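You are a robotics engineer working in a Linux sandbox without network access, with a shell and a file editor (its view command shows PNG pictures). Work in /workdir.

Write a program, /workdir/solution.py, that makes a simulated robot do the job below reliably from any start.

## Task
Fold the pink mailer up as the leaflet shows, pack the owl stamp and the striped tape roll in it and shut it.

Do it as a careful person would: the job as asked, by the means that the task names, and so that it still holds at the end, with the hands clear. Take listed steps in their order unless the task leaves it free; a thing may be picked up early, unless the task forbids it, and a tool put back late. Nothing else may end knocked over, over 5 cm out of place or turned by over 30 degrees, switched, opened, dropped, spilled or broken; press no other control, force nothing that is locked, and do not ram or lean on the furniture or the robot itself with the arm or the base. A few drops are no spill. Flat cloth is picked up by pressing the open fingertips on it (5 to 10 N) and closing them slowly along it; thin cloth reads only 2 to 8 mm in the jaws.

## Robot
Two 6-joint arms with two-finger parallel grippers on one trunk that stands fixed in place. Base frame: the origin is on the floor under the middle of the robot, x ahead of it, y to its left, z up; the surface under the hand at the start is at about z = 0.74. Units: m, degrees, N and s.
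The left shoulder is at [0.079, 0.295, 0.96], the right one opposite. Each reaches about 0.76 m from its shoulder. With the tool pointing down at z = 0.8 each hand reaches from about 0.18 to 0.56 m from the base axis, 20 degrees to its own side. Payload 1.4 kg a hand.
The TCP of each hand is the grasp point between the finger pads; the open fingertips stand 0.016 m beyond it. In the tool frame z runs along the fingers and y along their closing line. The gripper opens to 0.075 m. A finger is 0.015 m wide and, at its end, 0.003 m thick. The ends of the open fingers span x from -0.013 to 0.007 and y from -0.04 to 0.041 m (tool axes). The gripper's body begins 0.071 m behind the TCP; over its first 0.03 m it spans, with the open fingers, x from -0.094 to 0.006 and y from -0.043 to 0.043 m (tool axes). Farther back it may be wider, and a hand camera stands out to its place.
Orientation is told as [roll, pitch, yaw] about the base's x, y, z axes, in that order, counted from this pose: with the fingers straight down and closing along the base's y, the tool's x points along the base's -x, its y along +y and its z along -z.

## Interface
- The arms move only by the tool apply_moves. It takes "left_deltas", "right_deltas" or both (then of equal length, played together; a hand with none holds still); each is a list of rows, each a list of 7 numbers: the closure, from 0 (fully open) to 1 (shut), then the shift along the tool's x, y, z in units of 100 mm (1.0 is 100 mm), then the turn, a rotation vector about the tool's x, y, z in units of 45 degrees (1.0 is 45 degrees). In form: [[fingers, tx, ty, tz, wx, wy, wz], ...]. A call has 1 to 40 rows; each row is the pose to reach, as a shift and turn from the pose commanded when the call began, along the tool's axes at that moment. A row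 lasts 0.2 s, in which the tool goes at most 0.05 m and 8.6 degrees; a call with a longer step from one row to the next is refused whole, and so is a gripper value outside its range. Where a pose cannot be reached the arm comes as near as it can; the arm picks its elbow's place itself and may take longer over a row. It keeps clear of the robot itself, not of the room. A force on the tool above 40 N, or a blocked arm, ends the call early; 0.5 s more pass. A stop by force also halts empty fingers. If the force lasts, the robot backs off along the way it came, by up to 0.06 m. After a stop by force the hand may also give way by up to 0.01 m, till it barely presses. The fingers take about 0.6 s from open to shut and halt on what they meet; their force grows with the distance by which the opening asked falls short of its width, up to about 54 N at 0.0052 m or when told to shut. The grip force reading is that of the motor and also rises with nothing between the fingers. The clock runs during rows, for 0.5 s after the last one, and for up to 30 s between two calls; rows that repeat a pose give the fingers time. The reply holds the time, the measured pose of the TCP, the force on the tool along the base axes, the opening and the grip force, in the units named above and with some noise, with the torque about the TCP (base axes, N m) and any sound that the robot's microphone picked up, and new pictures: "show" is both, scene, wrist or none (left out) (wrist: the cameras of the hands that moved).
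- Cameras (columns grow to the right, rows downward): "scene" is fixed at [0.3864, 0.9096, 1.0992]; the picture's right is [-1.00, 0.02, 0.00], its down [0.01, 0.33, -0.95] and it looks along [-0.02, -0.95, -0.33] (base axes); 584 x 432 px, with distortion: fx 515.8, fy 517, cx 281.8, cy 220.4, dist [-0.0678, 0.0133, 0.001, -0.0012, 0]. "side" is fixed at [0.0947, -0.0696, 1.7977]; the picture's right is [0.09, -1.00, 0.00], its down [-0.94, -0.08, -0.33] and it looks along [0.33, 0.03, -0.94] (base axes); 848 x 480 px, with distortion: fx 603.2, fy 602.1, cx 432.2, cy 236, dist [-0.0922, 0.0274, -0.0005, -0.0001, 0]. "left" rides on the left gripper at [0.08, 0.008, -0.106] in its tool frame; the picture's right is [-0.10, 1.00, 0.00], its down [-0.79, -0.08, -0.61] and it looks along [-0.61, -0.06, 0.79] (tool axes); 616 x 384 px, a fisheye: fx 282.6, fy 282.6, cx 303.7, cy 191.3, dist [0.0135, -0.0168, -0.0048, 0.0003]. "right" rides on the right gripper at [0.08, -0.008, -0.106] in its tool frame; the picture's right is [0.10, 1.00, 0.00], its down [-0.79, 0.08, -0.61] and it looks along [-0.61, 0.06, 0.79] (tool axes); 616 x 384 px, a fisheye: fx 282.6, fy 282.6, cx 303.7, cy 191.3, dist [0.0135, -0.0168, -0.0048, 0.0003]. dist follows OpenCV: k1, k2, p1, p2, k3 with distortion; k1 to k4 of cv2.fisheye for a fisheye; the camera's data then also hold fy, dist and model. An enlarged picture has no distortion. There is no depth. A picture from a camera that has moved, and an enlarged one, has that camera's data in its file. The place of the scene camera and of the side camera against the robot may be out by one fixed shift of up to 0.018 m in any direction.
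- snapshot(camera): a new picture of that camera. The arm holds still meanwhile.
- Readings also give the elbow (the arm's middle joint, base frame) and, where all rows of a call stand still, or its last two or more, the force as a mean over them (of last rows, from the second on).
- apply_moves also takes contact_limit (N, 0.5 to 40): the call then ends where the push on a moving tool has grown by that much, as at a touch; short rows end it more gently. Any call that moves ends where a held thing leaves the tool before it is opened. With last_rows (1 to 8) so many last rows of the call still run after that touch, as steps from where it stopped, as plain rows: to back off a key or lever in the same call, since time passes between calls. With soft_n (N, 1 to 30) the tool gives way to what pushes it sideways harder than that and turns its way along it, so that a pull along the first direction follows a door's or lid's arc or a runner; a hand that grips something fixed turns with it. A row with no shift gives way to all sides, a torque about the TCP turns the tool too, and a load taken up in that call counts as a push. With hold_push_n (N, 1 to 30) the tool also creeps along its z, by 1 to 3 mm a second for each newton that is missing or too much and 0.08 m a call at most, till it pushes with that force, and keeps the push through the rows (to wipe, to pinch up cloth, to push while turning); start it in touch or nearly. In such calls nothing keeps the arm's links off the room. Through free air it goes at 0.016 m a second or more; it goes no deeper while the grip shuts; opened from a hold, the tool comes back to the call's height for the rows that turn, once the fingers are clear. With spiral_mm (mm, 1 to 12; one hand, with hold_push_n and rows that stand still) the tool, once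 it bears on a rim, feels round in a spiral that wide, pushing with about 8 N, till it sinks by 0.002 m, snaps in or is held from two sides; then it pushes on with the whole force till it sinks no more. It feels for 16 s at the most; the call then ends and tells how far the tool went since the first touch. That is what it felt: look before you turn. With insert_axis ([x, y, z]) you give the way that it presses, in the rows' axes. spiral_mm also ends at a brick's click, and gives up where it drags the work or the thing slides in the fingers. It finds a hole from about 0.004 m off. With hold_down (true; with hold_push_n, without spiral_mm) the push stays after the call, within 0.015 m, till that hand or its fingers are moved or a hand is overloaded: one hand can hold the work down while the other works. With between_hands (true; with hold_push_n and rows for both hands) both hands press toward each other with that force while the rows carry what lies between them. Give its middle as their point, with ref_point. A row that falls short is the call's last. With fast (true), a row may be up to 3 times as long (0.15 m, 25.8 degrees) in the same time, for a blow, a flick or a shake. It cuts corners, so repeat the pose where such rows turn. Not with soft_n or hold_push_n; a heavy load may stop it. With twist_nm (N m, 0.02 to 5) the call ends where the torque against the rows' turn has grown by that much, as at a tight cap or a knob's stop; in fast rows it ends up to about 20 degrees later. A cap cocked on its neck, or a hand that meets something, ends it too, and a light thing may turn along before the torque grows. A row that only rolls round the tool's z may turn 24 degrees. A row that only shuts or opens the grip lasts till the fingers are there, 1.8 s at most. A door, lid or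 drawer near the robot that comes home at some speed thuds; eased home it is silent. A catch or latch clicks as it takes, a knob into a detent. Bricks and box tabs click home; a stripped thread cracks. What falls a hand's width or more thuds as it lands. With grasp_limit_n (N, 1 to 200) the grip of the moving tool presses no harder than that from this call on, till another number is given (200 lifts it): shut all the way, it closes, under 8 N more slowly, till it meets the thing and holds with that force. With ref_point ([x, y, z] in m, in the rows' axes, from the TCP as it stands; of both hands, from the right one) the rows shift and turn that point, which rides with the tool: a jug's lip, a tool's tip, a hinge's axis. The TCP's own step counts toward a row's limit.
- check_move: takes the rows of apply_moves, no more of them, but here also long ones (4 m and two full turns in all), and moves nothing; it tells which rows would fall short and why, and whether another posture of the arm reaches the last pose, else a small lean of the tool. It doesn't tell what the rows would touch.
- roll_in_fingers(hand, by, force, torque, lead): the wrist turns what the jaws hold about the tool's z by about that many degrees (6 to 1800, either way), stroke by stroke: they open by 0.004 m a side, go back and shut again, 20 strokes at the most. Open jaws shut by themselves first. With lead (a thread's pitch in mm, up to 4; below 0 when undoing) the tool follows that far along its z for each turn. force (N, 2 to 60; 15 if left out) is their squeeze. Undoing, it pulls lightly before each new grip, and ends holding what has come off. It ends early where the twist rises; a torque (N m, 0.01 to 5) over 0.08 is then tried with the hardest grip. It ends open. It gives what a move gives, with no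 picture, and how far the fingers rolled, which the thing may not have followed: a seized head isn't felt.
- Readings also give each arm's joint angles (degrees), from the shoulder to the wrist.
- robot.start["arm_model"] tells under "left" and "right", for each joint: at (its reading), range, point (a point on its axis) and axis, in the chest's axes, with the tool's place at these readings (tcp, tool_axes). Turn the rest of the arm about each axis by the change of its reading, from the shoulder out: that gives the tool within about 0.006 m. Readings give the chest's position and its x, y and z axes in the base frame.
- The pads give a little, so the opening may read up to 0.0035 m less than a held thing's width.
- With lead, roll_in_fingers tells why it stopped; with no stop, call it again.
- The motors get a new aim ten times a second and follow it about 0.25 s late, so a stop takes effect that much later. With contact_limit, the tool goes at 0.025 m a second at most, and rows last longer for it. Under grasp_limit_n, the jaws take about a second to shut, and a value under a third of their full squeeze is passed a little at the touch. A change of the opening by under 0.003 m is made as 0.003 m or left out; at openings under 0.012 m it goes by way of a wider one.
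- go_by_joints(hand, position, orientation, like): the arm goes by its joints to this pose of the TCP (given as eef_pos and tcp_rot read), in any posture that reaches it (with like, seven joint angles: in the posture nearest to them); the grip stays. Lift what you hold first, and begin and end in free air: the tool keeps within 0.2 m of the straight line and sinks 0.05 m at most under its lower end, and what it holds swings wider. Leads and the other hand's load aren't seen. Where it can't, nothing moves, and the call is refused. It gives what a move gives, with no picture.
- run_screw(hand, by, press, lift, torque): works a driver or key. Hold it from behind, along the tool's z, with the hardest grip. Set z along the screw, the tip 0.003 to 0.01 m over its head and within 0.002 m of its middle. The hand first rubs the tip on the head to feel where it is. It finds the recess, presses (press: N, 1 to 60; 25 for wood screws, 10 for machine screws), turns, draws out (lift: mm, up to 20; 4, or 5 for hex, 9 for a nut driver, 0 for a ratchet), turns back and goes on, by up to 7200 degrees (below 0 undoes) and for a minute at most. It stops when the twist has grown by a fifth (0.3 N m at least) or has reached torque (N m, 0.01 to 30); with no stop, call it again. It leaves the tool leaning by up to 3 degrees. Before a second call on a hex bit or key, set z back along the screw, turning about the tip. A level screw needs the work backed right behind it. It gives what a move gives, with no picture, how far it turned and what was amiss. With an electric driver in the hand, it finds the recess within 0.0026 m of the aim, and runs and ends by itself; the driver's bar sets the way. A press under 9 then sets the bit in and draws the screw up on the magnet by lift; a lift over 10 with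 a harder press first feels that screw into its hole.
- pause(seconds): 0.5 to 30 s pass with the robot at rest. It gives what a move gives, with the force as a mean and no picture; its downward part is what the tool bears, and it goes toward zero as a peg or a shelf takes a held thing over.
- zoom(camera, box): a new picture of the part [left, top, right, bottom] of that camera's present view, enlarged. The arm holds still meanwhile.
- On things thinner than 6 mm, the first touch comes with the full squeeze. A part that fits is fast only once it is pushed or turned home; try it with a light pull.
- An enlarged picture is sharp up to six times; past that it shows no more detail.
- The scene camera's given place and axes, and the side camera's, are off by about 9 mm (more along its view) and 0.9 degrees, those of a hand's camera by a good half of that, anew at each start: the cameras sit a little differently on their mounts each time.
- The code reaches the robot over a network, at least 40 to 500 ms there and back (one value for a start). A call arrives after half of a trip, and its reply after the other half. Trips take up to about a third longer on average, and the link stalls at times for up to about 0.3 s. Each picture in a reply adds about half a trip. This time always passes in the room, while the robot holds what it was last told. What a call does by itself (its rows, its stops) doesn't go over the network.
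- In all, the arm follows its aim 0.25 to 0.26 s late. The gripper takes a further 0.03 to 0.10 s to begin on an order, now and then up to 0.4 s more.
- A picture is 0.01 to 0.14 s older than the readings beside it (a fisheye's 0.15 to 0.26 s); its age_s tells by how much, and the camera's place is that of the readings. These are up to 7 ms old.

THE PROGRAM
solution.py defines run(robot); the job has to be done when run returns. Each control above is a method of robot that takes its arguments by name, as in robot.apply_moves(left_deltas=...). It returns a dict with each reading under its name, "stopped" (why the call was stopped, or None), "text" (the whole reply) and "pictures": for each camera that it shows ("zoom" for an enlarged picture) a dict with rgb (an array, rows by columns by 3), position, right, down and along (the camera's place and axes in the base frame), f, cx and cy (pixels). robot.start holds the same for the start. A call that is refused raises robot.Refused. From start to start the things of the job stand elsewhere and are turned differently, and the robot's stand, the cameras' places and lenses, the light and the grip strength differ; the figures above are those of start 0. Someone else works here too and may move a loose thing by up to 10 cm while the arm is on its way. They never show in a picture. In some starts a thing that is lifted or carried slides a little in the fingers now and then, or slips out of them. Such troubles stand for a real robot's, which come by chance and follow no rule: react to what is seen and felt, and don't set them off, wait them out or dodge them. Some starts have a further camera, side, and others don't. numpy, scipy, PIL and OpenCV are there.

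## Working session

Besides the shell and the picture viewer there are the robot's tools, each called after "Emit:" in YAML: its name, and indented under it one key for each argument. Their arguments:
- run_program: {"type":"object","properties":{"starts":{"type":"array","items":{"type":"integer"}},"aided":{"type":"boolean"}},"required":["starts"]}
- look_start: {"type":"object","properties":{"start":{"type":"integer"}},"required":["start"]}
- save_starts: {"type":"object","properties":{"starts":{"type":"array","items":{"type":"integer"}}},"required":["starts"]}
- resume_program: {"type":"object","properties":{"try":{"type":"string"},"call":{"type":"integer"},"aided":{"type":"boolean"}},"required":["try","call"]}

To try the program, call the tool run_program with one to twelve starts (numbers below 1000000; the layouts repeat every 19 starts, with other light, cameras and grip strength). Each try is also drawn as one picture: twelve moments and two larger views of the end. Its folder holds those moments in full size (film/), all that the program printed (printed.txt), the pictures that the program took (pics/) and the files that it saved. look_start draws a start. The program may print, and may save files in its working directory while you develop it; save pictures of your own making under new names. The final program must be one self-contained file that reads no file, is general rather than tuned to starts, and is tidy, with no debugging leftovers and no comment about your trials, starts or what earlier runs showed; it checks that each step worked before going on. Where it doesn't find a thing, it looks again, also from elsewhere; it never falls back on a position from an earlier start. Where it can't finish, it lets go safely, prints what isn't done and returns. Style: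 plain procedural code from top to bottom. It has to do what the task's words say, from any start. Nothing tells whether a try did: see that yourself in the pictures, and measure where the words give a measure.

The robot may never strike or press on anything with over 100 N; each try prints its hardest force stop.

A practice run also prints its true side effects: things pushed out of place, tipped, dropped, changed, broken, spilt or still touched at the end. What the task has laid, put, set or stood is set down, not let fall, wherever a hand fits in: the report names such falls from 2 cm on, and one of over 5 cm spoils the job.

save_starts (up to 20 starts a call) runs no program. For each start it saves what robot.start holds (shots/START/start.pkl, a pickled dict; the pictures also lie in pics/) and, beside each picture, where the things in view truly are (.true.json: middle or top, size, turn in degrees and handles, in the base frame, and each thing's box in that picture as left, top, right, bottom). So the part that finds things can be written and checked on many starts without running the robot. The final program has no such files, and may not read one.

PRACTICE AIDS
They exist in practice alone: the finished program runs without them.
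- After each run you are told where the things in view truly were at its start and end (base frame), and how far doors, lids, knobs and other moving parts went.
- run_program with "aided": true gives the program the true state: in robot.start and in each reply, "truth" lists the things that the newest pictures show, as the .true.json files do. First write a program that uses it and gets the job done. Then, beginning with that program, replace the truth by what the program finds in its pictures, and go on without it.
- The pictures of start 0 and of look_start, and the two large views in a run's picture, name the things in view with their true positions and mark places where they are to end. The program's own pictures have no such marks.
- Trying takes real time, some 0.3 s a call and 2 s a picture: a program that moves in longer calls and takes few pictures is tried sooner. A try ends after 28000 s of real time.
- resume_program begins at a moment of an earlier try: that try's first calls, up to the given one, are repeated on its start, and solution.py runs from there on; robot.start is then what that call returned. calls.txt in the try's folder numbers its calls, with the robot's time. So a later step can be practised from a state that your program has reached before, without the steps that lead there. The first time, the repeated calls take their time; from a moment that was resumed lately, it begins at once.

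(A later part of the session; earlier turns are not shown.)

```bash
cd /workdir/dev/p; cat ops.py
```

```text
# ---------------------------------------------------------------- folding flaps

CREASE_STIFFNESS = 1.9


def kept(angle):
    """The fold that a crease keeps after it was bent this far."""
    return 0.575 * max(angle - 9, 0)


def moment(name, angle):
    """What it takes to hold a crease at this angle."""
    if name == 'front wall':
        return 0.22 * ramp(angle - S.angles[name], 0, 12)
    return CREASE_STIFFNESS * PANELS[name].width * np.radians(max(0, angle - max(S.angles[name], kept(angle))))


def side_of(name):
    return SIDE[name.split()[0]]


def flip_ways(name, at, sign, lean):
    hinge, out, _, axis = crease(name, at)
    behind = 0.01 if name in INNER_WALLS else 0.008
    span = PANELS[name].length + behind
    grip = grip_for(span + 0.005)
    R = rot(axis, -np.degrees(CARD / span) - 0.5) @ frame(rot(out, lean) @ -UP, sign * axis)
    finger = -np.sign(R[:, 1] @ out)
    tip = np.array([corner(R, -UP)[0], finger * HALF_OPEN * (1 - grip), 0.016])
    place = hinge - behind * out + HALF * UP
    ways = [way(place + z * UP, R, grip, tip) for z in (0.06, 0.005, -0.003)]
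    ways.append(way(place + 0.25 * span * out - 0.002 * UP, R, grip, tip - 0.25 * span * finger * V, -17 * UP))
    tip = tip * [1, 0, 1] + finger * (span / 2 + 0.001) * V
    ways += [way(place - 0.001 * out, rot(axis, a) @ R, grip, tip, -17 * UP) for a in np.linspace(3, 45, 8)]
    return ways + [shifted(ways[-1], 0.04 * (UP - ways[-1].pose[:3, 2]))], abs(lean) * 1e-4


def flip(names):
    """One finger presses behind a flat flap's crease, the other grips its edge, and the hand tips the flap up."""
    def jobs():
        spots = {name: [0.0775] if name in BACK_EARS else [-0.028, 0.028] if name in INNER_WALLS else [-0.045, 0.045] for name in names}
        return [(options(flip_ways, product([name], spots[name], (1, -1), LEANS), card_but()), None) for name in names]

    o, _ = plan(jobs)
    S.folds = o.choice[:1]
    h, ways = approach(o)
    settle(h, ways[1])
    follow(0.003, rest=1, **{h: ways[2]})
    follow(0.005, rest=1, **{h: ways[3]})
    line('press', h, ways[1].point, h, ways[1].point * [1, -1, 1])  #D
    for w in ways[3:-1]:
        w.grip += 0.25
    follow(rest=1, limit=11, **{h: ways[3]})
    follow(0.01, 3, **{h: ways[4:-1]})
    line('turn', h, ways[4].point)  #D
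    R, wide = ways[-2].pose[:3, :3], min(S.last[h + '_opening'] / 2 + 0.004, HALF_OPEN)
    tip = ways[-2].point * [1, 0, 1] + np.sign(ways[-2].point[1]) * wide * V
    free = way(in_box(h, tip - np.sign(tip[1]) * 0.004 * V), R, grip_for(2 * wide), tip)
    follow(rest=1, limit=200, **{h: pushing(free, -6 * UP)})
    follow(**{h: [shifted(free, z * UP) for z in (0.015, 0.06)]})
    expect(o.choice[0], kept(38), 5)
    check(h, *S.folds)


def sweep_ways(name, at, tilt, lean, roll, end):
    """The shut fingers get under a raised flap, lift its edge with their side and push it over with their tip."""
    hinge, out, up, axis = crease(name, at)
    length, begin = PANELS[name].length, S.angles[name]
    R = frame(-up - np.tan(np.radians(tilt)) * out + np.tan(np.radians(lean)) * axis, -out) @ rot(UP, roll)
    tip = corner(np.eye(3), R.T @ rot(axis, 90 - tilt) @ up)
    shank = unit(np.array([0.0065 if tip[0] > 0.004 else tip[0] * 1.2, tip[1] * 2.2, 0]) - tip)
    rise = R @ shank
    steep = np.degrees(np.arctan2(rise @ up, rise @ out))
    floor = 0.002 + (R @ (tip - corner(R, -up))) @ up
    ways = []
    for a in np.linspace(begin, end, 2 + int((end - begin) / 8)):
        along, normal = rot(axis, a) @ out, rot(axis, a) @ up
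        if a < steep:
            deep = np.clip((length * along @ up - floor) / (rise @ up), 0.003, 0.013)
            point, radius, push = tip + shank * deep, length, rot(axis, steep) @ up
        else:
            point, radius, push = corner(R, normal), length - 0.013, normal
        ways.append(way(hinge + radius * along - HALF * normal, R, 1., point, moment(name, a) / radius * push / (push @ normal)))
    ways = [shifted(ways[0], 0.02 * out + 0.035 * up), shifted(ways[0], 0.015 * out + 0.002 * up), *ways]
    return ways if steep < 70 else None, steep * 2e-4 + abs(lean) * 1e-4


def sweep_job(name):
    if name == 'front wall':
        spots, end, holds = (-0.045, -0.025, 0.025, 0.045), 134, [(u * U + 0.032 * V, U) for u in (-0.04, 0, 0.04)]
    else:
        spots, end, holds = [0.0775], 165, [(-side_of(name) * u * U + 0.083 * V, across) for u in (0, 0.03) for across in (U, V)]
    swept = [card_points(carried(name), **{name: a}) for a in (70, 100, 130, 150, 165)]
    return (options(sweep_ways, product([name], spots, (25, 35, 45), range(-30, 31, 15), range(-90, 91, 30), [end]), card_but(carried(name)), most=200),
            options(press_ways, [(*spot, 0.6, sign, lean, 17) for spot, sign, lean in product(holds, (1, -1), range(-30, 31, 10))], card_but((), *swept)))


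def sweep(names):
    """Folds a raised flap far over, so that it springs back to upright, while the other hand holds the blank down."""
    o, helper = plan(lambda: [sweep_job(name) for name in names])
    name, at, end = o.choice[0], o.choice[1], o.choice[-1]
    S.folds = carried(name)
    hold(helper)
    h, ways = approach(o)
    hinge, out, up, axis = crease(name, at)
    settle(h, ways[1], 0.0015)
    track(h, ways[2:])
    if name == 'front wall':
        # Its ears meet the blank now, so the wall takes a firm push and some time.
        last = ways[-1]
        follow(0.002, **{h: [way(hinge + rot(axis, a) @ (apply(last.pose, last.point) - hinge), last.pose[:3, :3], 1., last.point,
                                 min(12, 5 + a) * unit(-up - 0.35 * out)) for a in range(5, 26, 5)]})
        line('hard', h, last.point, helper.hand, TIP)  #D
        note(S.robot.pause(seconds=30))
        line('waited', h, last.point)  #D
        for ear in FRONT_EARS:
            expect(ear, -22, 10)
    S.trim[h] *= 0
    back = [pushing(w, w.force * t) for w, t in zip(ways[::-1], np.linspace(1, 0, 1 + int((end - kept(end) + 12) / 8)))]
    follow(0.008, **{h: back + [shifted(back[-1], 0.015 * out + 0.01 * up), shifted(back[-1], 0.03 * out + 0.06 * up)]})
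    expect(name, 89, 6)
    let_go(helper.hand)
    check(h, *S.folds)


def curl_ways(name, at, radius, sign, lean):
    """One open finger takes a flap round its upright crease; then both pinch it against the panel that it hangs on."""
    hinge, out, up, axis = crease(name, at)
    rising = axis * np.sign(axis @ UP)
    c, s = cs(lean)
    R = frame(-c * rising - s * out, sign * (c * out - s * rising))
    finger, ways = np.sign(R[:, 1] @ up), []
    ahead = R.T @ -out * 0.018 * np.tan(np.radians(max(0, 41 - lean))) * (sign > 0)
    for a in [*np.arange(S.angles[name], 150, 12), 158]:
        along, normal = rot(axis, a) @ out, rot(axis, a) @ up
        place = hinge + radius * along - HALF * normal
        grip = grip_for(radius + 0.018 if a < 100 else (place - hinge) @ up + HALF + 0.003 * ramp(a, 140, 100))
        push = moment(name, a) / radius * normal
        ways.append(way(place, R, grip, corner(R, normal, grip, finger) + ahead * ramp(a, 0, 25), push if a < 100 else (push @ out) * out))
    ways.append(way(hinge - radius * out + 0.003 * up, R, 1., corner(R, -out) * [1, 0, 1] + ahead))
    behind = shifted(ways[0], (0.018 * cs(min(S.angles[name], 0))[1] - 0.011) * up)
    return [shifted(behind, -0.03 * R[:, 2] - 0.015 * up), shifted(behind, -0.015 * R[:, 2] - 0.005 * up), behind, *ways], 0.3 * np.linalg.norm(ahead)


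def curl_job(name):
    at, radius, held, spots, force, most = ((-0.0856, 0.033, 'front wall', (0.022, 0.04), 12, 84) if name in FRONT_EARS
                                            else (0.1745, 0.038, 'tuck flap', (0, 0.02, 0.04), 2, 180))
    swept = [card_points([name], **{name: a}) for a in (45, 90, 135, 172)]
    touched = [name, PANELS[name].parent, held]
    holds = product([held], [-side_of(name) * u for u in spots], (1, -1), range(-60, 61, 15), [force], [most])
    return (options(curl_ways, product([name], [at], [radius], (1, -1), range(0, 91, 15)), card_but(touched), np.concatenate([card_points(touched), *swept])),
            options(clamp_ways, holds, card_but([held], *swept), card_points([held])))


def curl(names):
    """Folds a flap on an upright panel right over while the other hand steadies the panel."""
    o, helper = plan(lambda: [curl_job(name) for name in names])
    name, held = o.choice[0], helper.choice[0]
    S.folds, set_before = [held, name], S.angles[held]
    hold(helper)
    expect(held, min(set_before, helper.choice[-1]), 3)
    check(helper.hand)
    h, ways = approach(o)
    follow(0.01, **{h: ways[1]})
    settle(h, ways[2], 0.002)
    track(h, ways[3:-1])
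    follow(0.005, rest=3, **{h: ways[-1]})
    line('pinched', h, ways[-1].point, helper.hand, TIP)  #D
    S.trim[h] *= 0
    back = [pushing(w, NO_FORCE) for w in ways[-2:-9:-1] if w not in ways[:3]]
    follow(0.008, **{h: back + [shifted(back[-1], -0.07 * back[-1].pose[:3, 2])]})
    let_go(helper.hand)
    expect(name, 93, 6)
    expect(held, set_before, 2)
    check(h, name)


# ---------------------------------------------------------------- back wall and sides

def raise_ways(ear, sign, lean, fold, end):
    """The hand takes a back ear and turns the back wall up by it."""
    hinge, out, up, axis = crease(ear, 0.076)
    along, free, back = rot(axis, fold) @ out, rot(axis, S.angles[ear]) @ out, np.cross(up, U)
    c, s = cs(lean)
    R = frame(-c * along - s * back, sign * back)
    ways = [way(hinge + r * free, R, 0.5) for r in (0.07, 0.056)] + [way(hinge + 0.024 * along, R, grip) for grip in (0.5, 1.)]
    hinge, out, up, axis = crease('back wall', side_of(ear) * 0.085)
    for a in np.linspace(S.angles['back wall'], end, 10)[1:]:
        turn = rot(axis, a - S.angles['back wall'])
        pose = T(hinge - turn @ hinge, turn) @ ways[3].pose
        lever = np.interp(a, [50, 87], [0.06, 0.0264])
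        at = hinge - lever * V
        ways.append(way(at, pose[:3, :3], 1., apply(np.linalg.inv(pose), at), -moment('back wall', a) / lever * UP))
    return ways, abs(fold - 88) * 1.5e-4 + (87 - end) * 1e-3


def raisings(ear, ends):
    moving = carried('back wall')
    return options(raise_ways, product([ear], (-1, 1), range(12, 61, 8), (100, 88, 76), ends), card_but(moving), moved=card_points(set(moving) - {ear}))


def raise_wall(o):
    h, ways = approach(o)
    settle(h, ways[1], 0.002)
    follow(0.005, rest=1, **{h: ways[2:4]})
    line('clamped', h, TIP)  #D
    follow(0.008, 3, rest=1, **{h: ways[4:]})
    line('raised %s' % np.round(apply(ways[-1].pose, TIP) * 1000), h, TIP)  #D
    return h, ways


def free_ear(h):
    """Opens a hand where it stands and draws it back along its fingers."""
    S.trim[h] *= 0
    here = np.linalg.inv(S.box) @ true_pose(h)
    free = way(apply(here, TIP), here[:3, :3], S.grip[h])
    follow(0.005, **{h: free})
    free.grip = 0.5
    follow(0.008, **{h: [free, free, shifted(free, -0.035 * here[:3, 2]), shifted(free, -0.05 * here[:3, 2] + 0.01 * UP)]})
    S.holding[h] = None


def crease_back_wall(_):
    """Stands the back wall up and lets it spring back half way."""
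    o, _ = plan(lambda: [(raisings(ear, (87, 72)), None) for ear in BACK_EARS])
    S.folds, begin, end = ['back wall', o.choice[0]], S.angles['back wall'], o.choice[-1]
    h, ways = raise_wall(o)
    note(S.robot.pause(seconds=30))
    line('waited', h, TIP)  #D
    angles = np.linspace(begin, end, 10)
    follow(0.008, 3, **{h: [pushing(w, w.force * ramp(a, kept(end), end)) for w, a in zip(ways[:2:-1], angles[::-1]) if a > kept(end) - 4]})
    line('down', h, TIP)  #D
    free_ear(h)
    expect('back wall', kept(end), 5)
    expect(o.choice[0], S.angles[o.choice[0]], 5)
    check(h, *S.folds)


def side_panels(side):
    return [side + k for k in (' outer wall', ' wall top', ' inner wall')]


# Stages of rolling a side: steps, the three folds, the finger's place on the inner wall, its push and the hand's tilt.
ROLL = [(2, 2, 9, 36, 0.047, 1.5, 45), (5, 48, 10, 36, 0.047, 1.2, 24), (4, 88, 3, 21, 0.008, 1.8, 20), (2, 92, 15, 36, 0.008, 9, 15),
        (6, 91, 102, 38, 0.010, 10, 9), (2, 90, 70, 27, 0.014, 4, 15), (2, 88, 64, 25, 0.05, 1.5, 15), (2, 90, 88, 32, 0.052, 2.8, 3),
        (3, 90, 96, 61, 0.054, 2.8, -6), (2, 90, 79, 89, 0.054, 0, -3), (2, 90, 70, 110, 0.054, 0, 0)]
SCRAPE = 5
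DOUBLE_WALL = (0.0098, 0.0094, 0.0101, 0.009)


def side_ways(side, at, sign, lean, steepest):
    """One finger lifts a side flap and takes it over the ears; the other comes down outside, and both pinch the double wall."""
    names, (outer, _, inner) = side_panels(side), [PANELS[k] for k in side_panels(side)]
    out, axis = outer.out, outer.axis
    upright, ways = frame(rot(out, lean) @ -UP, sign * axis), []
    finger = -np.sign(upright[:, 1] @ out)
    stages = [np.array([*[S.angles[k] for k in names], 0.047, 0, 45])]
    for steps, *stage in ROLL:
        stages += list(np.linspace(stages[-1], stage, steps + 1)[1:])
    for *folds, radius, force, tilt in stages:
        M, total = np.linalg.multi_dot([folded(k, a) for k, a in zip(names, folds)]), sum(folds)
        R, normal = rot(axis, -min(tilt, steepest)) @ upright, M[:3, 2]
        edge, shank = apply(M, inner.hinge + at * V + inner.length * out - HALF * UP), unit([0, 0.2 * finger, -1])
        if R @ shank @ normal > 0 and total < 90:
            floor = 0.002 + R @ (corner(R, normal) - corner(R, -UP)) @ UP
            place, along = edge, shank * np.clip((edge[2] - floor) / (R @ shank)[2], 0.003, inner.length - radius)
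        else:
            place, along = edge - (inner.length - radius) * M[:3, :3] @ out, 0
        grip = grip_for((outer.hinge - place) @ out / abs(R[:, 1] @ out) + np.interp(total, [185, 205, 250, 270], [0.01, 0.003, 0.002, 0.002]))
        ways.append(way(place, R, grip, corner(R, normal, grip, finger) + along, force * (normal if total < 180 else normal * UP)))
    ways[-1].grip = grip_for(DOUBLE_WALL[0])
    ways.append(pushing(ways[-1], -9 * UP))
    return [shifted(ways[0], 0.02 * out + 0.035 * UP), shifted(ways[0], 0.018 * out + 0.002 * UP), *ways], abs(lean) * 5e-5


def side_job(side):
    """Till a side locks the back wall, the other hand holds that up by its far ear; then it holds the box by a wall."""
    far, inside = OTHER[side], [side + ' front ear', side + ' back ear']
    choices = product([side], (-0.028, -0.014, 0, 0.014), (1, -1), range(-30, 31, 10), (30, 45))
    workers = options(side_ways, choices, card_but(side_panels(side) + inside, **{'back wall': 87}))
    if far not in S.locked:
        return workers, raisings(far + ' back ear', [87])
    front = product(['front wall'], [SIDE[far] * u for u in (0.02, 0.045)], (1, -1), range(-60, 61, 15), [10])
    flank = product([far + ' outer wall'], (-0.02, 0, 0.02), (1, -1), range(-60, 61, 15), [10])
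    return workers, (options(clamp_ways, front, card_but(['front wall']), card_points(['front wall']))
                     + options(clamp_ways, flank, card_but(side_panels(far) + [far + ' front ear', far + ' back ear'])))


def roll_side(sides):
    """Rolls a side over the ears till its tab clicks into the slot."""
    o, helper = plan(lambda: [side_job(side) for side in sides])
    side = o.choice[0]
    S.folds = ['back wall', *side_panels(side)]
    if S.locked:
        hold(helper)
    else:
        raise_wall(helper)
        S.holding[helper.hand] = True
        expect('back wall', 86, 3)
        expect(helper.choice[0], helper.choice[3], 4)
    check(helper.hand)
    h, ways = approach(o)
    settle(h, ways[1], 0.0015)
    track(h, ways[2:-SCRAPE], 0.004)
    S.trim[h] *= 0.3
    S.clicks = 0
    for w in ways[-SCRAPE:-1]:
        follow(0.004, 3, rest=1, **{h: w})
        line('scrape %s g%.1f' % (np.round(apply(w.pose, w.point) * 1000), S.last[h + '_grasp_force']), h, w.point)  #D
    seat_tab(h, ways[-1].pose[:3, :3])
    for name, angle in zip(side_panels(side) + [side + ' front ear', side + ' back ear'], (90, 81, 99, 90, 90)):
        expect(name, angle, 1.5)
    check(h)
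    if not S.clicks:
        raise Trouble('the tab has not clicked')
    press_top(side, h)
    (let_go if S.locked else free_ear)(helper.hand)
    S.locked.append(side)
    check(helper.hand)


def seat_tab(h, R):
    """The fingers slide down the loosely pinched double wall till its tab clicks into the slot."""
    S.trim[h] *= 0
    flat, low = in_box(h) * [1, 1, 0], corner(R, -UP)
    for i, gap in enumerate(DOUBLE_WALL):
        if S.clicks:
            break
        if i or in_box(h, low)[2] < 0.014:
            top = way(flat + 0.028 * UP, R, grip_for(0.016))
            follow(0.006, **{h: [way(in_box(h), R, top.grip), top]})
            follow(rest=2, **{h: way(flat + 0.028 * UP, R, grip_for(gap))})
        begin = in_box(h)[2]
        for force in (4, 7, 10, 13):
            follow(0.004, rest=1, **{h: way(flat + (begin - 0.007) * UP, R, grip_for(gap), force=-force * UP)})
            line('slide %.1f %d g%.1f' % (gap * 1000, force, S.last[h + '_grasp_force']), h, TIP)  #D
            if in_box(h)[2] < begin - 0.007:
                break
        follow(0.01, **{h: way(in_box(h), R, grip_for(gap), force=-2 * UP)})
    free = way(in_box(h), R, grip_for(0.024))
    follow(0.01, **{h: [free, free, shifted(free, 0.075 * UP)]})


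def press_top(side, h):
    """Presses the top of a double wall, which sends the tab right home."""
    spots = [SIDE[side] * 0.083 * U + v * V + 0.064 * UP for v in (-0.025, -0.01, 0.005)]
    presses = options(press_ways, product(spots, [V, U], [0.75, 1.], (1, -1), range(-30, 31, 10), [15]), card_but(side_panels(side)), hands=[h])
    found = [o for o in rated(presses, S.box) if (o.choice[1] is V) == (o.choice[2] < 1) and arm_room(o.balls, balls_now(OTHER[h])) > 0.008]
    if found:
        hold(found[0])
        let_go(h)
        for name in side_panels(side):
            expect(name, 90, 1)


# ---------------------------------------------------------------- the lid

def bend_ways(at, sign, lean, turn, end=122):
    """The hand takes the tuck flap and turns it over, bearing down on the lid; it opens, and one finger presses the flap on."""
    ways, cost = clamp_ways('tuck flap', at, sign, lean)
    hinge, out, up, axis = crease('tuck flap', at)
    fold = apply(np.linalg.inv(ways[3].pose), hinge)
    ways, held = ways[:4], ways[3].pose[:3, :3]
    for a in np.linspace(S.angles['tuck flap'], turn, 8):
        R = rot(axis, a - S.angles['tuck flap']) @ held
        ways.append(way(hinge + 0.004 * ramp(a, 0, 20) * up, R, 1., fold, -5 * out - 1.5 * ramp(a, 0, 20) * up))
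    finger = -np.sign(held[:, 1] @ up)

    def on_flap(a, gap, force):
        along, normal = rot(axis, a) @ out, rot(axis, a) @ up
        tip = corner(R, -(rot(axis, turn) @ out), grip_for(gap), finger) * [1, 0, 1] + finger * gap / 2 * V
        return way(hinge + 0.015 * up + 0.039 * along - HALF * normal, R, grip_for(gap), tip, force * (-out - 0.3 * up))

    ways += [on_flap(a, 0.04, 4.5) for a in np.linspace(turn + 2, end + 9, 7)]
    ways += [on_flap(a, 0.04, force) for a, force in ((end - 10, 3), (end - 30, 1.5))] + [on_flap(55, 0.07, 0)]
    return ways + [shifted(ways[-1], 0.012 * out - 0.045 * R[:, 2])], cost + (75 - turn) * 3e-4


def bend_tuck(_):
    o, _ = plan(lambda: [(options(bend_ways, product((-0.04, 0, 0.04), (1, -1), range(-60, 61, 15), (60, 75)), card_but(['tuck flap'])), None)])
    S.folds = ['lid', 'tuck flap']
    h, ways = approach(o)
    settle(h, ways[1], 0.002)
    follow(0.005, rest=1, **{h: ways[2:4]})
    follow(0.004, 3, **{h: ways[4:12]})
    line('turned', h, ways[11].point)  #D
    track(h, ways[12:19])
    note(S.robot.pause(seconds=20))
    line('waited', h, ways[18].point)  #D
    S.trim[h] *= 0
    follow(0.008, **{h: ways[19:]})
    expect('tuck flap', 66, 6)
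    expect('lid', S.angles['lid'] + 7, 4)
    loosen(0.01, 2)
    check(h, *S.folds)


def on_lid(lid, tuck, name, v):
    """A point on the outside of the lid or of the tuck flap, with the lid this far over from upright."""
    M = folded('back wall', S.angles['back wall']) @ folded('lid', lid + 90 - S.angles['back wall'])
    return apply(M if name == 'lid' else M @ folded(name, tuck), v * V)


# Stages of shutting: the lid's lean, the tuck flap's fold and the push down.
SHUT = [(11, 78, 1.5), (15, 94, 2.5), (16, 106, 3), (17, 117, 3.5), (19, 128, 4), (28, 128, 4), (37, 128, 4.5), (46, 127, 4.5),
        (54, 124, 5), (61, 119, 5), (68, 114, 5.5), (75, 107, 5.5)]


def close_ways(at, sign, lean, reach):
    """One fingertip presses the tuck flap down; the other meets the lid, and both pinch them into a roof and lead it in."""
    upright, ways = frame(rot(V, lean) @ -UP, sign * U), []
    rear = np.sign(upright[:, 1] @ V)
    lid, tuck = S.angles['lid'] + S.angles['back wall'] - 90, S.angles['tuck flap']

    def tips(place, tilt, gap, down, finger):
        return way(place + at * U, rot(U, tilt) @ upright, grip_for(gap), [corner(upright, -UP)[0], finger * gap / 2, 0.016], -down * UP)

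    for a, t, down in [(lid, tuck, 0)] + [(max(a, lid + 3), max(t, tuck + 8) if a < 20 else t, down) for a, t, down in SHUT]:
        front = np.maximum(on_lid(a, t, 'tuck flap', 0.2495), [-1, -0.045, 0.069])
        span = on_lid(a, t, 'lid', 0.2135 - reach) - front
        tilt, gap = np.degrees(np.arctan2(span @ UP, span @ V)), np.linalg.norm(span) + 0.012 * ramp(t, 105, 80)
        ways.append(tips(front, max(tilt, -14), min(0.075, gap), down, -rear))
    for a, share in ((77, 0.8), (82, 0.4), (87, 0.1), (90, 0)):
        ways.append(tips(on_lid(a, 0, 'lid', 0.2135 - reach), tilt * share, gap + 0.012, 6, rear))
    return [shifted(ways[0], 0.035 * UP), shifted(ways[0], 0.008 * UP), *ways], abs(lean) * 1e-4


def close_lid(_):
    o, _ = plan(lambda: [(options(close_ways, product((-0.015, 0, 0.015), (1, -1), range(-30, 31, 15), [0.045]), card_but(carried('lid') + ['front wall'])), None)])
    S.folds = ['lid', 'tuck flap']
    h, ways = approach(o)
    settle(h, ways[1], 0.002)
    track(h, ways[2:], 0.004)
    S.trim[h] *= 0
    follow(rest=2, **{h: pushing(ways[-1], -10 * UP)})
    line('pressed', h, ways[-1].point)  #D
    follow(0.01, **{h: [pushing(ways[-1], NO_FORCE), shifted(ways[-1], 0.06 * UP)]})
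    expect('lid', 90, 3)
    expect('tuck flap', 89, 2)
    loosen(0.01, 2)
    check(h, 'lid')
```

```bash
cd /workdir/dev/p; cat see.py pack.py main.py dbg.py dry.py fake.py rs.py
```

```text
# ---------------------------------------------------------------- looking

FOLD_RANGES = {'back ear': (0, 120), 'front ear': (-50, 120), 'front wall': (0, 110), 'back wall': (0, 96), 'outer wall': (0, 96),
               'wall top': (0, 100), 'inner wall': (0, 120), 'lid wing': (0, 120), 'tuck flap': (0, 100), 'lid': (-10, 100)}
WIDE_SEARCH = (28, 20, 14, 9, 6, 4, 3)


def furnish(without=None):
    """Gathers points on the things that stand round the mailer."""
    S.things = cKDTree(np.concatenate([NOTHING, *[apply(flat_pose(*place), SHAPES[k].body) for k, place in S.places.items() if k != without]]))


def overview():
    """Whole pictures from all cameras, with the free hands out of the way."""
    for h in HANDS:
        if not S.holding[h]:
            park(h)
    return [view_of(k, note(S.robot.snapshot(camera=k))['pictures'][k], S.last) for k in (*S.fixed, *HANDS)]


def glance(h, point, turn=0):
    """A view from a hand that is brought over a point in the mailer's frame; turn picks another side to look from."""
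    def ways(yaw, lean):
        R = rot(UP, yaw) @ frame(-UP, U) @ rot(V, lean)
        return [way(point, R, S.grip[h] if S.carrying == h else 0., (0.01, 0, 0.15))], abs(lean) * 1e-4 + 0.004 * (1 - cs(yaw - turn)[0])
    found = best(S.box, [(options(ways, product(range(0, 360, 30), range(-30, 31, 15)), card_but(), hands=[h] if h else HANDS), None)])
    if found is None:
        raise Trouble('no place to look from')
    park(OTHER[found.worker.hand])
    travel(found.worker.hand, found.worker.ways[0])
    return picture(found.worker.hand)


def survey():
    """Finds the mailer and what stands round it."""
    views = overview()
    for count in (3000, 20000):
        find_mailer(views, (0.3, 0.4, 180), count)
        if outline_share(views) > 0.6:
            break
    else:
        raise Trouble('the mailer is not to be seen')
    S.edge = table_edge(views)
    S.places['leaflet'], _ = locate(views, SHAPES['leaflet'], (0.7, 0.15, 0), (0.2, 0.35, 35), 20000)
    find_tray(views)


def find_tray(views):
    S.places['tray'], _ = locate(views, SHAPES['tray'], (0.42, -0.1, 0), (0.28, 0.32, 90), 8000)
    for name in ITEMS:
        if name not in S.packed:
            find_item(views, name, S.places['tray'], 0.16)
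    furnish()
    show_places()  #D


def find_item(views, name, middle, span):
    """Looks for a thing round a place and tells whether it shows there."""
    places = [locate([view], SHAPES[name], middle, (span, span, 180), int(3000 + 3e5 * span ** 2)) for view in views]
    place, (score,) = max(places, key=lambda found: found[1][0])
    print('   item', name, [(v.name, np.round(p, 3), np.round(s, 2)) for v, (p, s) in zip(views, places)], item_truth(name))  #D
    if score > 0.5:
        S.places[name] = place
    return score > 0.5


def outline_share(views):
    """How much of the mailer's outline shows where it is thought to be."""
    found, due = 0, 0
    for view in views:
        e = visible_edges(view, S.box, S.angles)
        if len(e.points):
            clear = e.free & (sample(view.features, e.at[None])[0, :, 3] < 0.3)
            found, due = found + (clear & (match_edges(view, e, 4, True)[1] > 0)).sum(), due + clear.sum()
    return found / max(due, 30)


def measure(views, folds=(), reaches=WIDE_SEARCH):
    """Brings the mailer's place and some of its folds up to date; tells how much of each flap's outline was seen."""
    spread = S.spread.copy()
    observe(views, reaches)
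    if not folds:
        return []
    S.spread = spread
    seen = [scan(views, name, *FOLD_RANGES[name.replace('left ', '').replace('right ', '')]) for name in folds]
    observe(views, (6, 4, 3))
    return seen


def look(*cameras, folds=(), reaches=WIDE_SEARCH):
    """Takes pictures of the mailer; searches for it if it is not where it was, and tells whether it was."""
    views, before = [picture(name) for name in cameras], deepcopy((S.box, S.angles, S.offset, S.spread))
    seen = measure(views, folds, reaches)
    share = outline_share(views)
    told(views, share, folds, seen)  #D
    if share > 0.55:
        return True
    first = deepcopy((S.box, S.angles, S.offset, S.spread))
    S.box, S.angles, S.offset, S.spread = before
    views = [view_of(view.name, view.pic, view.reply) for view in views]
    views += [view_of(k, note(S.robot.snapshot(camera=k))['pictures'][k], S.last) for k in (*S.fixed, *HANDS) if k not in HANDS or k not in cameras]
    find_mailer(views, (0.13, 0.13, 35), 3000, [k for name in folds for k in carried(name)])
    measure(views, folds, (6, 4, 3))
    told(views, outline_share(views[:len(cameras)]), folds, seen)  #D
    if outline_share(views[:len(cameras)]) < share + 0.1:
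        S.box, S.angles, S.offset, S.spread = first
    return apart(S.box, first[0])[0] < 0.01


def check(h, *folds):
    """Sees where the mailer has got to and how some folds have set."""
    loosen(0.006, 2.5)
    look(h, 'scene', *([] if S.holding[OTHER[h]] else [OTHER[h]]), folds=folds)


def approach(o):
    """Brings a hand to the first waypoint of an option, has it look from there and lays the waypoints out anew."""
    go_line(o)  #D
    if not S.holding[OTHER[o.hand]]:
        park(OTHER[o.hand])
    travel(o.hand, o.ways[0])
    if not look(o.hand, reaches=WIDE_SEARCH[1:]):
        raise Trouble('the mailer has been moved')
    o.ways = o.make(*o.choice)[0] or o.ways
    return o.hand, o.ways


def free_hands():
    """Both hands stop pushing, open a little and draw back; a thing that is being carried is kept."""
    for h in HANDS:
        S.command[h], S.trim[h], S.holding[h] = reading(h), np.zeros(6), None
        here = np.linalg.inv(S.box) @ true_pose(h)
        if here[2, 3] < 0.25:
            free = way(apply(here, TIP), here[:3, :3], S.grip[h] if S.carrying == h else grip_for(S.last[h + '_opening'] + 0.012))
            try:
                follow(0.008, limit=None if S.carrying == h else 200, **{h: [free, free, free, shifted(free, 0.03 * UP - 0.045 * here[:3, 2])]})
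            except Trouble as trouble:
                print(trouble)


# ---------------------------------------------------------------- packing

ITEMS = {'owl stamp': 0.042, 'tape roll': 0.048}
PAD = np.array([-0.003, 0, 0.009])
PAD_HEIGHT = 0.011
TRAY_FLOOR = 0.004
SLOT = 0.028


def pick_ways(name, turn, lean):
    M = np.linalg.inv(S.box) @ flat_pose(*S.places[name])
    R = frame(-UP, M[:3, :3] @ rot(UP, turn) @ V) @ rot(V, lean)
    on_tray = (np.abs(apply(np.linalg.inv(flat_pose(*S.places['tray'])), [*S.places[name][:2], TABLE])[:2]) < [0.06, 0.09]).all()
    place = M[:3, 3] + (PAD_HEIGHT + (TRAY_FLOOR if on_tray else CARD * in_mailer(name))) * UP
    grip = grip_for(ITEMS[name] + (0.008 if in_mailer(name) else 0.02))
    return [way(place + z * UP, R, grip, PAD) for z in (0.1, 0.025, 0)], abs(lean) * 1e-4


def put_ways(name, u, v, sign, lean, tilt):
    R = rot(U, tilt) @ frame(-UP, sign * U) @ rot(V, lean)
    place = np.array([u, v, CARD + PAD_HEIGHT])
    ways = [way(place + 0.085 * UP - tilt * 0.001 * V, R, grip_for(ITEMS[name]), PAD), way(place + 0.012 * UP, R, grip_for(ITEMS[name]), PAD)]
    return ways + [way(place, R, grip_for(ITEMS[name] + 0.004), PAD, -3 * UP)], abs(lean) * 1e-4 + tilt * 5e-4


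def in_mailer(name):
    return (np.abs(apply(np.linalg.inv(S.box), [*S.places[name][:2], TABLE])[:2]) < [0.066, 0.036]).all()


def picks(name, **only):
    turns = (0, 180) if name == 'owl stamp' else range(0, 360, 20)
    furnish(without=name)
    found = rated(options(pick_ways, product([name], turns, only.get('leans', range(-45, 46, 15))), card_but(), most=300), S.box, only.get('hands', HANDS))
    furnish()
    return found


def put_job(name, h, leans):
    slots = [-np.sign(at[0]) * SLOT for at in S.packed.values()] or [-SLOT, SLOT]
    return options(put_ways, product([name], slots, (-0.003, 0), (1, -1), leans, (0, 5)), card_but(['base']), hands=[h]), None


def seek(name):
    """Looks for a thing all over the table, from afar and then from nearer."""
    for attempt in range(5):
        views = overview() if not attempt else [glance(None, apply(np.linalg.inv(S.box), [*S.places['tray'][:2], TABLE]) * (attempt % 2), 90 * attempt)]
        if find_item(views, name, S.places['tray'], 0.16) or find_item(views, name, (0.42, 0, 0), 0.45):
            return
    raise Trouble('the %s is not to be seen' % name)


def holds(h, name):
    return ITEMS[name] - 0.007 < S.last[h + '_opening'] < ITEMS[name] + 0.011


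def pick_up(name):
    """Takes a thing with the hand and the lean with which it can also be put into the mailer."""
    def jobs():
        found = [o for o in picks(name) if o.room > 0.006]
        return [put_job(name, h, {o.choice[2] for o in found if o.hand == h}) for h in HANDS]

    seek(name)
    put, _ = plan(jobs)
    h, lean = put.hand, put.choice[4]
    park(OTHER[h])
    for _ in range(4):
        found = picks(name, hands=[h], leans=[lean])
        if not found:
            raise Trouble('the %s is out of reach' % name)
        o, expected = min(found, key=lambda o: apart(S.box @ o.ways[0].pose, S.command[h])[1] * 4e-5 - merit(o.room, o.cost)), S.places[name]
        go_line(o)  #D
        travel(h, o.ways[0])
        view = picture(h)
        if not (find_item([view], name, expected, 0.025) or find_item([view], name, expected, 0.13)):
            raise Trouble('the %s is not where it was' % name)
        if np.linalg.norm((S.places[name] - expected)[:2]) < 0.012:
            break
    turn = o.choice[1] + expected[2] - S.places[name][2]
    ways, _ = pick_ways(name, turn if name == 'tape roll' else 180 * round(turn / 180), lean)
    settle(h, ways[1], 0.002)
    follow(0.006, rest=1, **{h: ways[2]})
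    line('down', h, PAD)  #D
    for w in ways:
        w.grip = 1.
    follow(rest=5, limit=20, **{h: ways[2]})
    line('gripped', h, PAD)  #D
    if not holds(h, name):
        raise Trouble('the %s is not in the fingers' % name)
    S.carrying, S.lean = h, lean
    del S.places[name]
    furnish()
    follow(0.01, **{h: ways[1::-1]})


def put_in(name):
    """Sets the thing in the fingers down in the mailer."""
    h = S.carrying
    found = best(S.box, [put_job(name, h, [S.lean])]) or best(S.box, [put_job(name, h, range(-45, 46, 15))])
    if found is None:
        raise Trouble('no room to put the %s in' % name)
    ways = found.worker.ways
    go_line(found.worker)  #D
    free = ways[2].grip
    for w in ways:
        w.grip = 1.
    travel(h, ways[0])
    if not look(h, 'scene') or not holds(h, name):
        raise Trouble('the mailer or the %s has shifted' % name)
    settle(h, ways[0], 0.0015)
    line('above', h, PAD)  #D
    track(h, [shifted(ways[1], 0.03 * UP), ways[1]], 0.008)
    follow(0.004, rest=1, **{h: ways[2]})
    line('set', h, PAD)  #D
    S.carrying = None
    for w in ways:
        w.grip = grip_for(max(S.last[h + '_opening'] + 0.0065, 2 * HALF_OPEN * (1 - free)))
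    follow(rest=3, limit=200, **{h: ways[2]})
    line('opened', h, PAD)  #D
    follow(0.008, **{h: [pushing(ways[2], NO_FORCE), ways[1], ways[0]]})
    S.packed[name] = found.worker.choice[1:3]
    check(h)


def pack(names):
    """Puts a thing into the mailer and sees that it lies there."""
    name, S.folds = names[0], []
    if S.carrying and not holds(S.carrying, name):
        S.carrying = None
    if not S.carrying:
        pick_up(name)
    put_in(name)
    at = apply(S.box, [*S.packed.pop(name), 0])
    for turn in (90, 0, 180):
        if find_item([glance(None, np.array([0, -0.01, 0.02]), turn)], name, (*at[:2], 0), 0.04) and in_mailer(name):
            S.packed[name] = apply(np.linalg.inv(S.box), [*S.places.pop(name)[:2], TABLE])[:2]
            return
    raise Trouble('the %s does not lie in the mailer' % name)


# ---------------------------------------------------------------- the job

def recover():
    """Frees the hands and takes a fresh look at the mailer and at the folds that were being made."""
    free_hands()
    for h in HANDS:
        park(h)
    loosen(0.015, 5)
    look(*HANDS, *S.fixed, folds=S.folds)


def insist(what, action, left_to_do):
    """Repeats an action on what is left of a step till nothing is."""
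    for _ in range(len(left_to_do()) + 3):
        if not left_to_do():
            break
        try:
            action(left_to_do())
            mark(what)  #D
        except (Trouble, S.robot.Refused) as trouble:
            print('Trying again to %s: %s' % (what, trouble))
            troubled()  #D
            recover()
    if left_to_do():
        raise Trouble('could not %s' % what)


def short_of(angle, names):
    return lambda: [name for name in names if S.angles[name] < angle]


STEPS = [('lift the back ears', flip, short_of(9, BACK_EARS)),
         ('fold the back ears', sweep, short_of(78, BACK_EARS)),
         ('lift the front and side flaps', flip, short_of(9, ['front wall', *INNER_WALLS])),
         ('crease the back wall', crease_back_wall, short_of(38, ['back wall'])),
         ('fold the front wall up', sweep, short_of(83, ['front wall'])),
         ('fold the front ears in', curl, short_of(78, FRONT_EARS)),
         ('lock the sides', roll_side, lambda: [side for side in SIDE if side not in S.locked]),
         ('pack the stamp and the tape', pack, lambda: [name for name in ITEMS if name not in S.packed]),
         ('fold the lid wings', curl, short_of(84, WINGS)),
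         ('fold the tuck flap', bend_tuck, short_of(55, ['tuck flap'])),
         ('shut the lid', close_lid, short_of(85, ['lid']))]


def run(robot):
    set_up(robot)
    steps = list(STEPS)
    try:
        survey()
        while steps:
            insist(*steps[0])
            steps.pop(0)
    except (Trouble, robot.Refused) as trouble:
        print('Stopped: %s. Still to do: %s.' % (trouble, ', '.join(step[0] for step in steps)))
        free_hands()
    for h in HANDS:
        park(h)


# ---------------------------------------------------------------- DEBUG
import pickle, time, base64, zlib
np.set_printoptions(formatter={'all':lambda x:'%g'%x},linewidth=250)
class D: said={}; marks={}; log={}; truth={}; calls=0; scan=''; troubles=0; pics=True; quiet=True
_note=note
def note(r):
    _note(r); D.calls+=1
    for t in r.get('truth') or []: D.truth[t['name']]=t
    if 'pictures' in r and r['pictures']:
        D.log[D.calls]=dict(r={**r,'pictures':{k:{**p,'rgb':cv2.imencode('.png',p['rgb'])[1]} for k,p in r['pictures'].items()}},state=state(),truth=dict(D.truth))
    msg=[x for x in r['text'].split('\n') if not re.match(r'(time_s|stops so far|left_|right_|chest|(left|right) joints allow|zoom|picture|a new|the picture)',x)]
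    if any(msg) and 'left_eef_pos' in r and not r.get('pictures'): print('   MSG',D.calls,[m[:110] for m in msg])
    return r
def state(): return pickle.dumps({k:v for k,v in vars(S).items() if k not in ('robot','last','fixed','arm','things')})
def dump(): pickle.dump(D.log,open('log.pkl','wb')); pickle.dump(D.marks,open('marks.pkl','wb'))
def tang(): return {k:D.truth['pink mailer '+k]['now'] for k in HINGES if 'pink mailer '+k in D.truth}
def tbox():
    t=D.truth['pink mailer']; return T([*t['centre'][:2],TABLE],rot(UP,t['yaw']))
def short(k): return ''.join(w[0] for w in k.split())
def push(h):
    q=joints(h); M,ax,pt=fk(h,q); dq=np.radians(ik(h,S.command[h])[0]-ik(h,reading(h))[0])
    J=np.cross(ax[0],apply(M[0],TIP)-pt[0]); w=1/np.array([.5,.5,.5,.1,.1,.1])
    return S.box[:3,:3].T@np.linalg.lstsq(J*w[:,None],STIFFNESS*dq*w,rcond=None)[0]
def line(tag,*hp):
    s='%d %s t%.0f'%(D.calls,tag,S.last['time_s'])
    for h,p in zip(hp[::2],hp[1::2]): s+=' %s%s F%s o%.1f'%(h[0],np.round(in_box(h,p)*1000,1),np.round(push(h),1),S.last[h+'_opening']*1000)
    if 'pink mailer' in D.truth:
        t=D.truth['pink mailer']; s+=' box %.0f,%.0f,%g,%g'%(t['centre'][0]*1000,t['centre'][1]*1000,t['yaw'],t['tilt'])
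    now=tang(); every='MARK' in tag
    print(s,*['%s=%g'%(short(k),a) for k,a in now.items() if (abs(a)>0.9 if every else abs(a-D.said.get(k,0))>0.45)]); D.said.update({k:a for k,a in now.items() if every or abs(a-D.said.get(k,0))>0.45})
def draw(v,k=2):
    im=cv2.resize(v.pic['rgb'][:,:,::-1],None,fx=k,fy=k,interpolation=cv2.INTER_CUBIC); e=visible_edges(v,S.box,S.angles)
    if len(e.at):
        off,w=match_edges(v,e,3)
        for q,o,ww in zip(e.at,off,w): cv2.circle(im,tuple(((q+0.5)*k-0.5).round().astype(int)),1,(0,255,0) if ww>0 and abs(o)<1.5 else (255,0,0),-1)
    return im
def told(views,share,folds,seen):
    if D.pics:
        for v in views: cv2.imwrite('v%04d_%s.jpg'%(D.calls,v.name),draw(v,2 if v.name in HANDS else 1))
    ta=tang(); bad=['%s:%.0f/%g'%(short(k),S.angles[k],ta.get(k,-1)) for k in HINGES if k in folds or k in ta and abs(S.angles[k]-ta[k])>3]
    e=np.round((flat_place(S.box)-flat_place(tbox()))*[1000,1000,1]) if 'pink mailer' in D.truth else ''
    line('see %s %.2f e%s %s %s'%(','.join(v.name[0]+v.name[1]*(v.name[0]=='s') for v in views),share,e,' '.join(bad),np.round(seen) if len(seen) else ''))
def item_truth(name):
    t=D.truth.get({'tape roll':'striped tape roll'}.get(name,name)); return t and (np.round(t['centre'],3),t['yaw'],t['tilt'])
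def show_places(): print('   places',{k:np.round(p,3) for k,p in S.places.items()},'edge %.3f'%S.edge)
def mark(name):
    D.marks[D.calls]=(name,state(),dict(D.truth),{k:v for k,v in S.last.items() if k not in('pictures','truth')},S.arm,{k:{**p,'rgb':np.zeros((*p['rgb'].shape[:2],0),np.uint8)} for k,p in S.fixed.items()})
    line('== MARK '+name+' cpu%.0f'%time.process_time())
    if name==globals().get('STOP') : raise Stop()
class Stop(Exception): pass
def troubled():
    D.troubles+=1; line('TROUBLE')
    if D.troubles>globals().get('TROUBLES',3): raise Stop()
def go_line(o):
    print('  go',o.hand,'room %.0f/%.0f cost %.0f'%(o.room*1000,getattr(S,'room',0)*1000,o.cost*1000),aims(o.hand,stacked(o.ways),S.box)[0][2].round(),o.make.__name__,*[a if isinstance(a,str) else np.round(a,3) for a in o.choice if not isinstance(a,list)])
_run=run; _set_up=set_up; _survey=survey
def set_up(robot):
    if 'SAVED' in globals():
        name,st,D.truth,S.last,S.arm,S.fixed=pickle.loads(zlib.decompress(base64.b64decode(SAVED))); vars(S).update(pickle.loads(st)); S.robot=robot; furnish()
        D.calls=SAVED_CALL-1; note(robot.start); del STEPS[:[s[0] for s in STEPS].index(name) if name!='survey' else 0]; return
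    _set_up(robot); D.calls=-1; note(robot.start)
    if not globals().get('SIDECAM'): S.fixed.pop('side',None)
def survey():
    if 'SAVED' not in globals(): _survey(); mark('survey')
def run(robot):
    try: _run(robot)
    except Stop: print('STOP')
    finally:
        dump(); print('END cpu%.0f'%time.process_time(),[m[0][:22] for m in D.marks.values()][-1:],'troubles',D.troubles); line('MARK end')
# dry run of the built solution.py on a perfect kinematic robot: checks planning only.  dry.py start...
import sys,pickle,json,glob,time,os
import numpy as np
from scipy.spatial.transform import Rotation as Rot
from types import SimpleNamespace
src=open('/workdir/solution.py').read(); rooms=pickle.load(open('/workdir/dev/p/rooms.pkl','rb')); os.chdir('/tmp')
class Refused(Exception): pass
class Fake:
    Refused=Refused
    def __init__(s,n):
        s.start=pickle.load(open('/workdir/shots/%d/start.pkl'%n,'rb'))
        s.r={k:v for k,v in s.start.items() if k not in('pictures','truth')}; s.r['text']=''; s.r['stopped']=None
    def apply_moves(s,**k):
        s.r=dict(s.r); n=0
        for h in G['HANDS']:
            if h+'_deltas' in k:
                R=np.array(k[h+'_deltas']); n=len(R); assert n<=40 and R[:,0].min()>=0 and R[:,0].max()<=1,R[:,0]
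                M=[np.eye(4)]+[G['T'](r[1:4]/10,G['rotv'](np.radians(r[4:]*45))) for r in R]
                for a,b in zip(M,M[1:]):
                    d=G['apart'](a,b); assert d[0]<=0.05 and d[1]<=8.6,d
                P=S.command[h]@M[-1]; q=G['ik'](h,P)[0]
                s.r[h+'_eef_pos']=P[:3,3]; s.r[h+'_tcp_rot']=Rot.from_matrix(P[:3,:3]*[-1,1,-1]).as_euler('xyz',degrees=True)
                s.r[h+'_joint angles']=np.insert(q,2,0); s.r[h+'_opening']=0.075*(1-R[-1,0])
        s.r['text']='click'; s.r['time_s']+=0.2*n+0.6; return s.r
    def pause(s,seconds): s.r['time_s']+=seconds; return s.r
for n in map(int,sys.argv[1:]):
    G={}; exec(src,G); S=G['S']; D=G['D']; room=rooms[n]; t0=time.time(); print('=== start',n)
    def survey():
        S.box=G['flat_pose'](*room['box']); S.edge=max(.15,room['leaflet'][0]-.47); S.places.update({k:v for k,v in room.items() if k!='box'}); G['furnish']()
    def overview():
        for h in G['HANDS']: G['park'](h)
    def find_item(views,name,middle,span): S.places.setdefault(name,np.array(middle,float)); return True
    def line(t,*a):
        if 'MARK' in t and os.environ.get('V'): print(t,'t%.0f'%S.last['time_s'])
    def note(r):
        S.last=r; S.clicks+=1; return r
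    def go_line(o,old=G['go_line']):
        if os.environ.get('V'): old(o)
        elif o.make.__name__ not in('press_ways','clamp_ways'): print(' %s:%s%.0f/%.0f'%(o.make.__name__[:3],o.hand[0],min(o.room,getattr(S,'room',1))*1000,o.cost*1000),end='')
    G.update(survey=survey,overview=overview,find_tray=lambda v:None,find_item=find_item,look=lambda *a,**k:True,picture=lambda *a,**k:None,dump=lambda:None,line=line,retrim=lambda *a:0.,holds=lambda *a:True,note=note,go_line=go_line)
    G['run'](Fake(n)); print('sim %.0f real %.0f'%(S.last['time_s'],time.time()-t0),flush=True)
# dry run of solution.py against a perfect kinematic robot: checks planning only
import sys,pickle,json,glob,time
import numpy as np
src=open('/workdir/solution.py').read(); G={}; exec(src,G); S=G['S']; D=G['D']
from scipy.spatial.transform import Rotation as Rot
class Refused(Exception): pass
class Fake:
    Refused=Refused
    def __init__(s,n):
        s.start=pickle.load(open('/workdir/shots/%d/start.pkl'%n,'rb')); tr={}
        for f in glob.glob('/workdir/shots/%d/pics/*.true.json'%n):
            for t in json.load(open(f))['things']: tr[t['name']]=t
        s.start['truth']=list(tr.values()); s.r={k:v for k,v in s.start.items() if k not in('pictures','truth')}; s.r['text']=''; s.r['stopped']=None
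        s.rows=0; s.calls=0
    def apply_moves(s,**k):
        s.r=dict(s.r); n=0
        for h in G['HANDS']:
            if h+'_deltas' in k:
                R=np.array(k[h+'_deltas']); n=len(R); assert n<=40 and R[:,0].min()>=0 and R[:,0].max()<=1,R[:,0]
                M=[np.eye(4)]+[G['T'](r[1:4]/10,G['rotv'](np.radians(r[4:]*45))) for r in R]
                for a,b in zip(M,M[1:]):
                    d=G['apart'](a,b); assert d[0]<=0.05 and d[1]<=8.6,d
                P=S.command[h]@M[-1]; q=G['ik'](h,P)[0]
                s.r[h+'_eef_pos']=P[:3,3]; s.r[h+'_tcp_rot']=Rot.from_matrix(P[:3,:3]*[-1,1,-1]).as_euler('xyz',degrees=True)
                s.r[h+'_joint angles']=np.insert(q,2,0); s.r[h+'_opening']=0.075*(1-R[-1,0])
        s.r['time_s']+=0.2*n+0.6; return s.r
    def pause(s,seconds): return s.r
def setup(n):
    r=Fake(n); D.truth={}; D.pics=False; G['observe']=lambda *a,**k:1.; G['picture']=lambda *a,**k:None; G['dump']=lambda:None
    G['line']=lambda *a:None; G['retrim']=lambda *a:0.; G['scan']=lambda *a:None
    return r
# usage: rs.py RUN call [setting ...] -> builds solution.py for a resume at the mark at that call (no call: lists the marks)
import sys,pickle,glob,zlib,base64,subprocess
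a=sys.argv[1:]; d=sorted(glob.glob('/workdir/runs/'+a[0]+'*'))[-1]; marks=pickle.load(open(d+'/marks.pkl','rb'))
if len(a)<2: print(d,{c:m[0] for c,m in marks.items()}); sys.exit()
subprocess.run(['./mk.sh',*a[2:]],cwd='/workdir/dev/p',check=True)
open('/workdir/solution.py','a').write('SAVED=%r\nSAVED_CALL=%s\n'%(base64.b64encode(zlib.compress(pickle.dumps(marks[int(a[1])]))),a[1])); print(d.split('/')[-1],'call',a[1],marks[int(a[1])][0])
```

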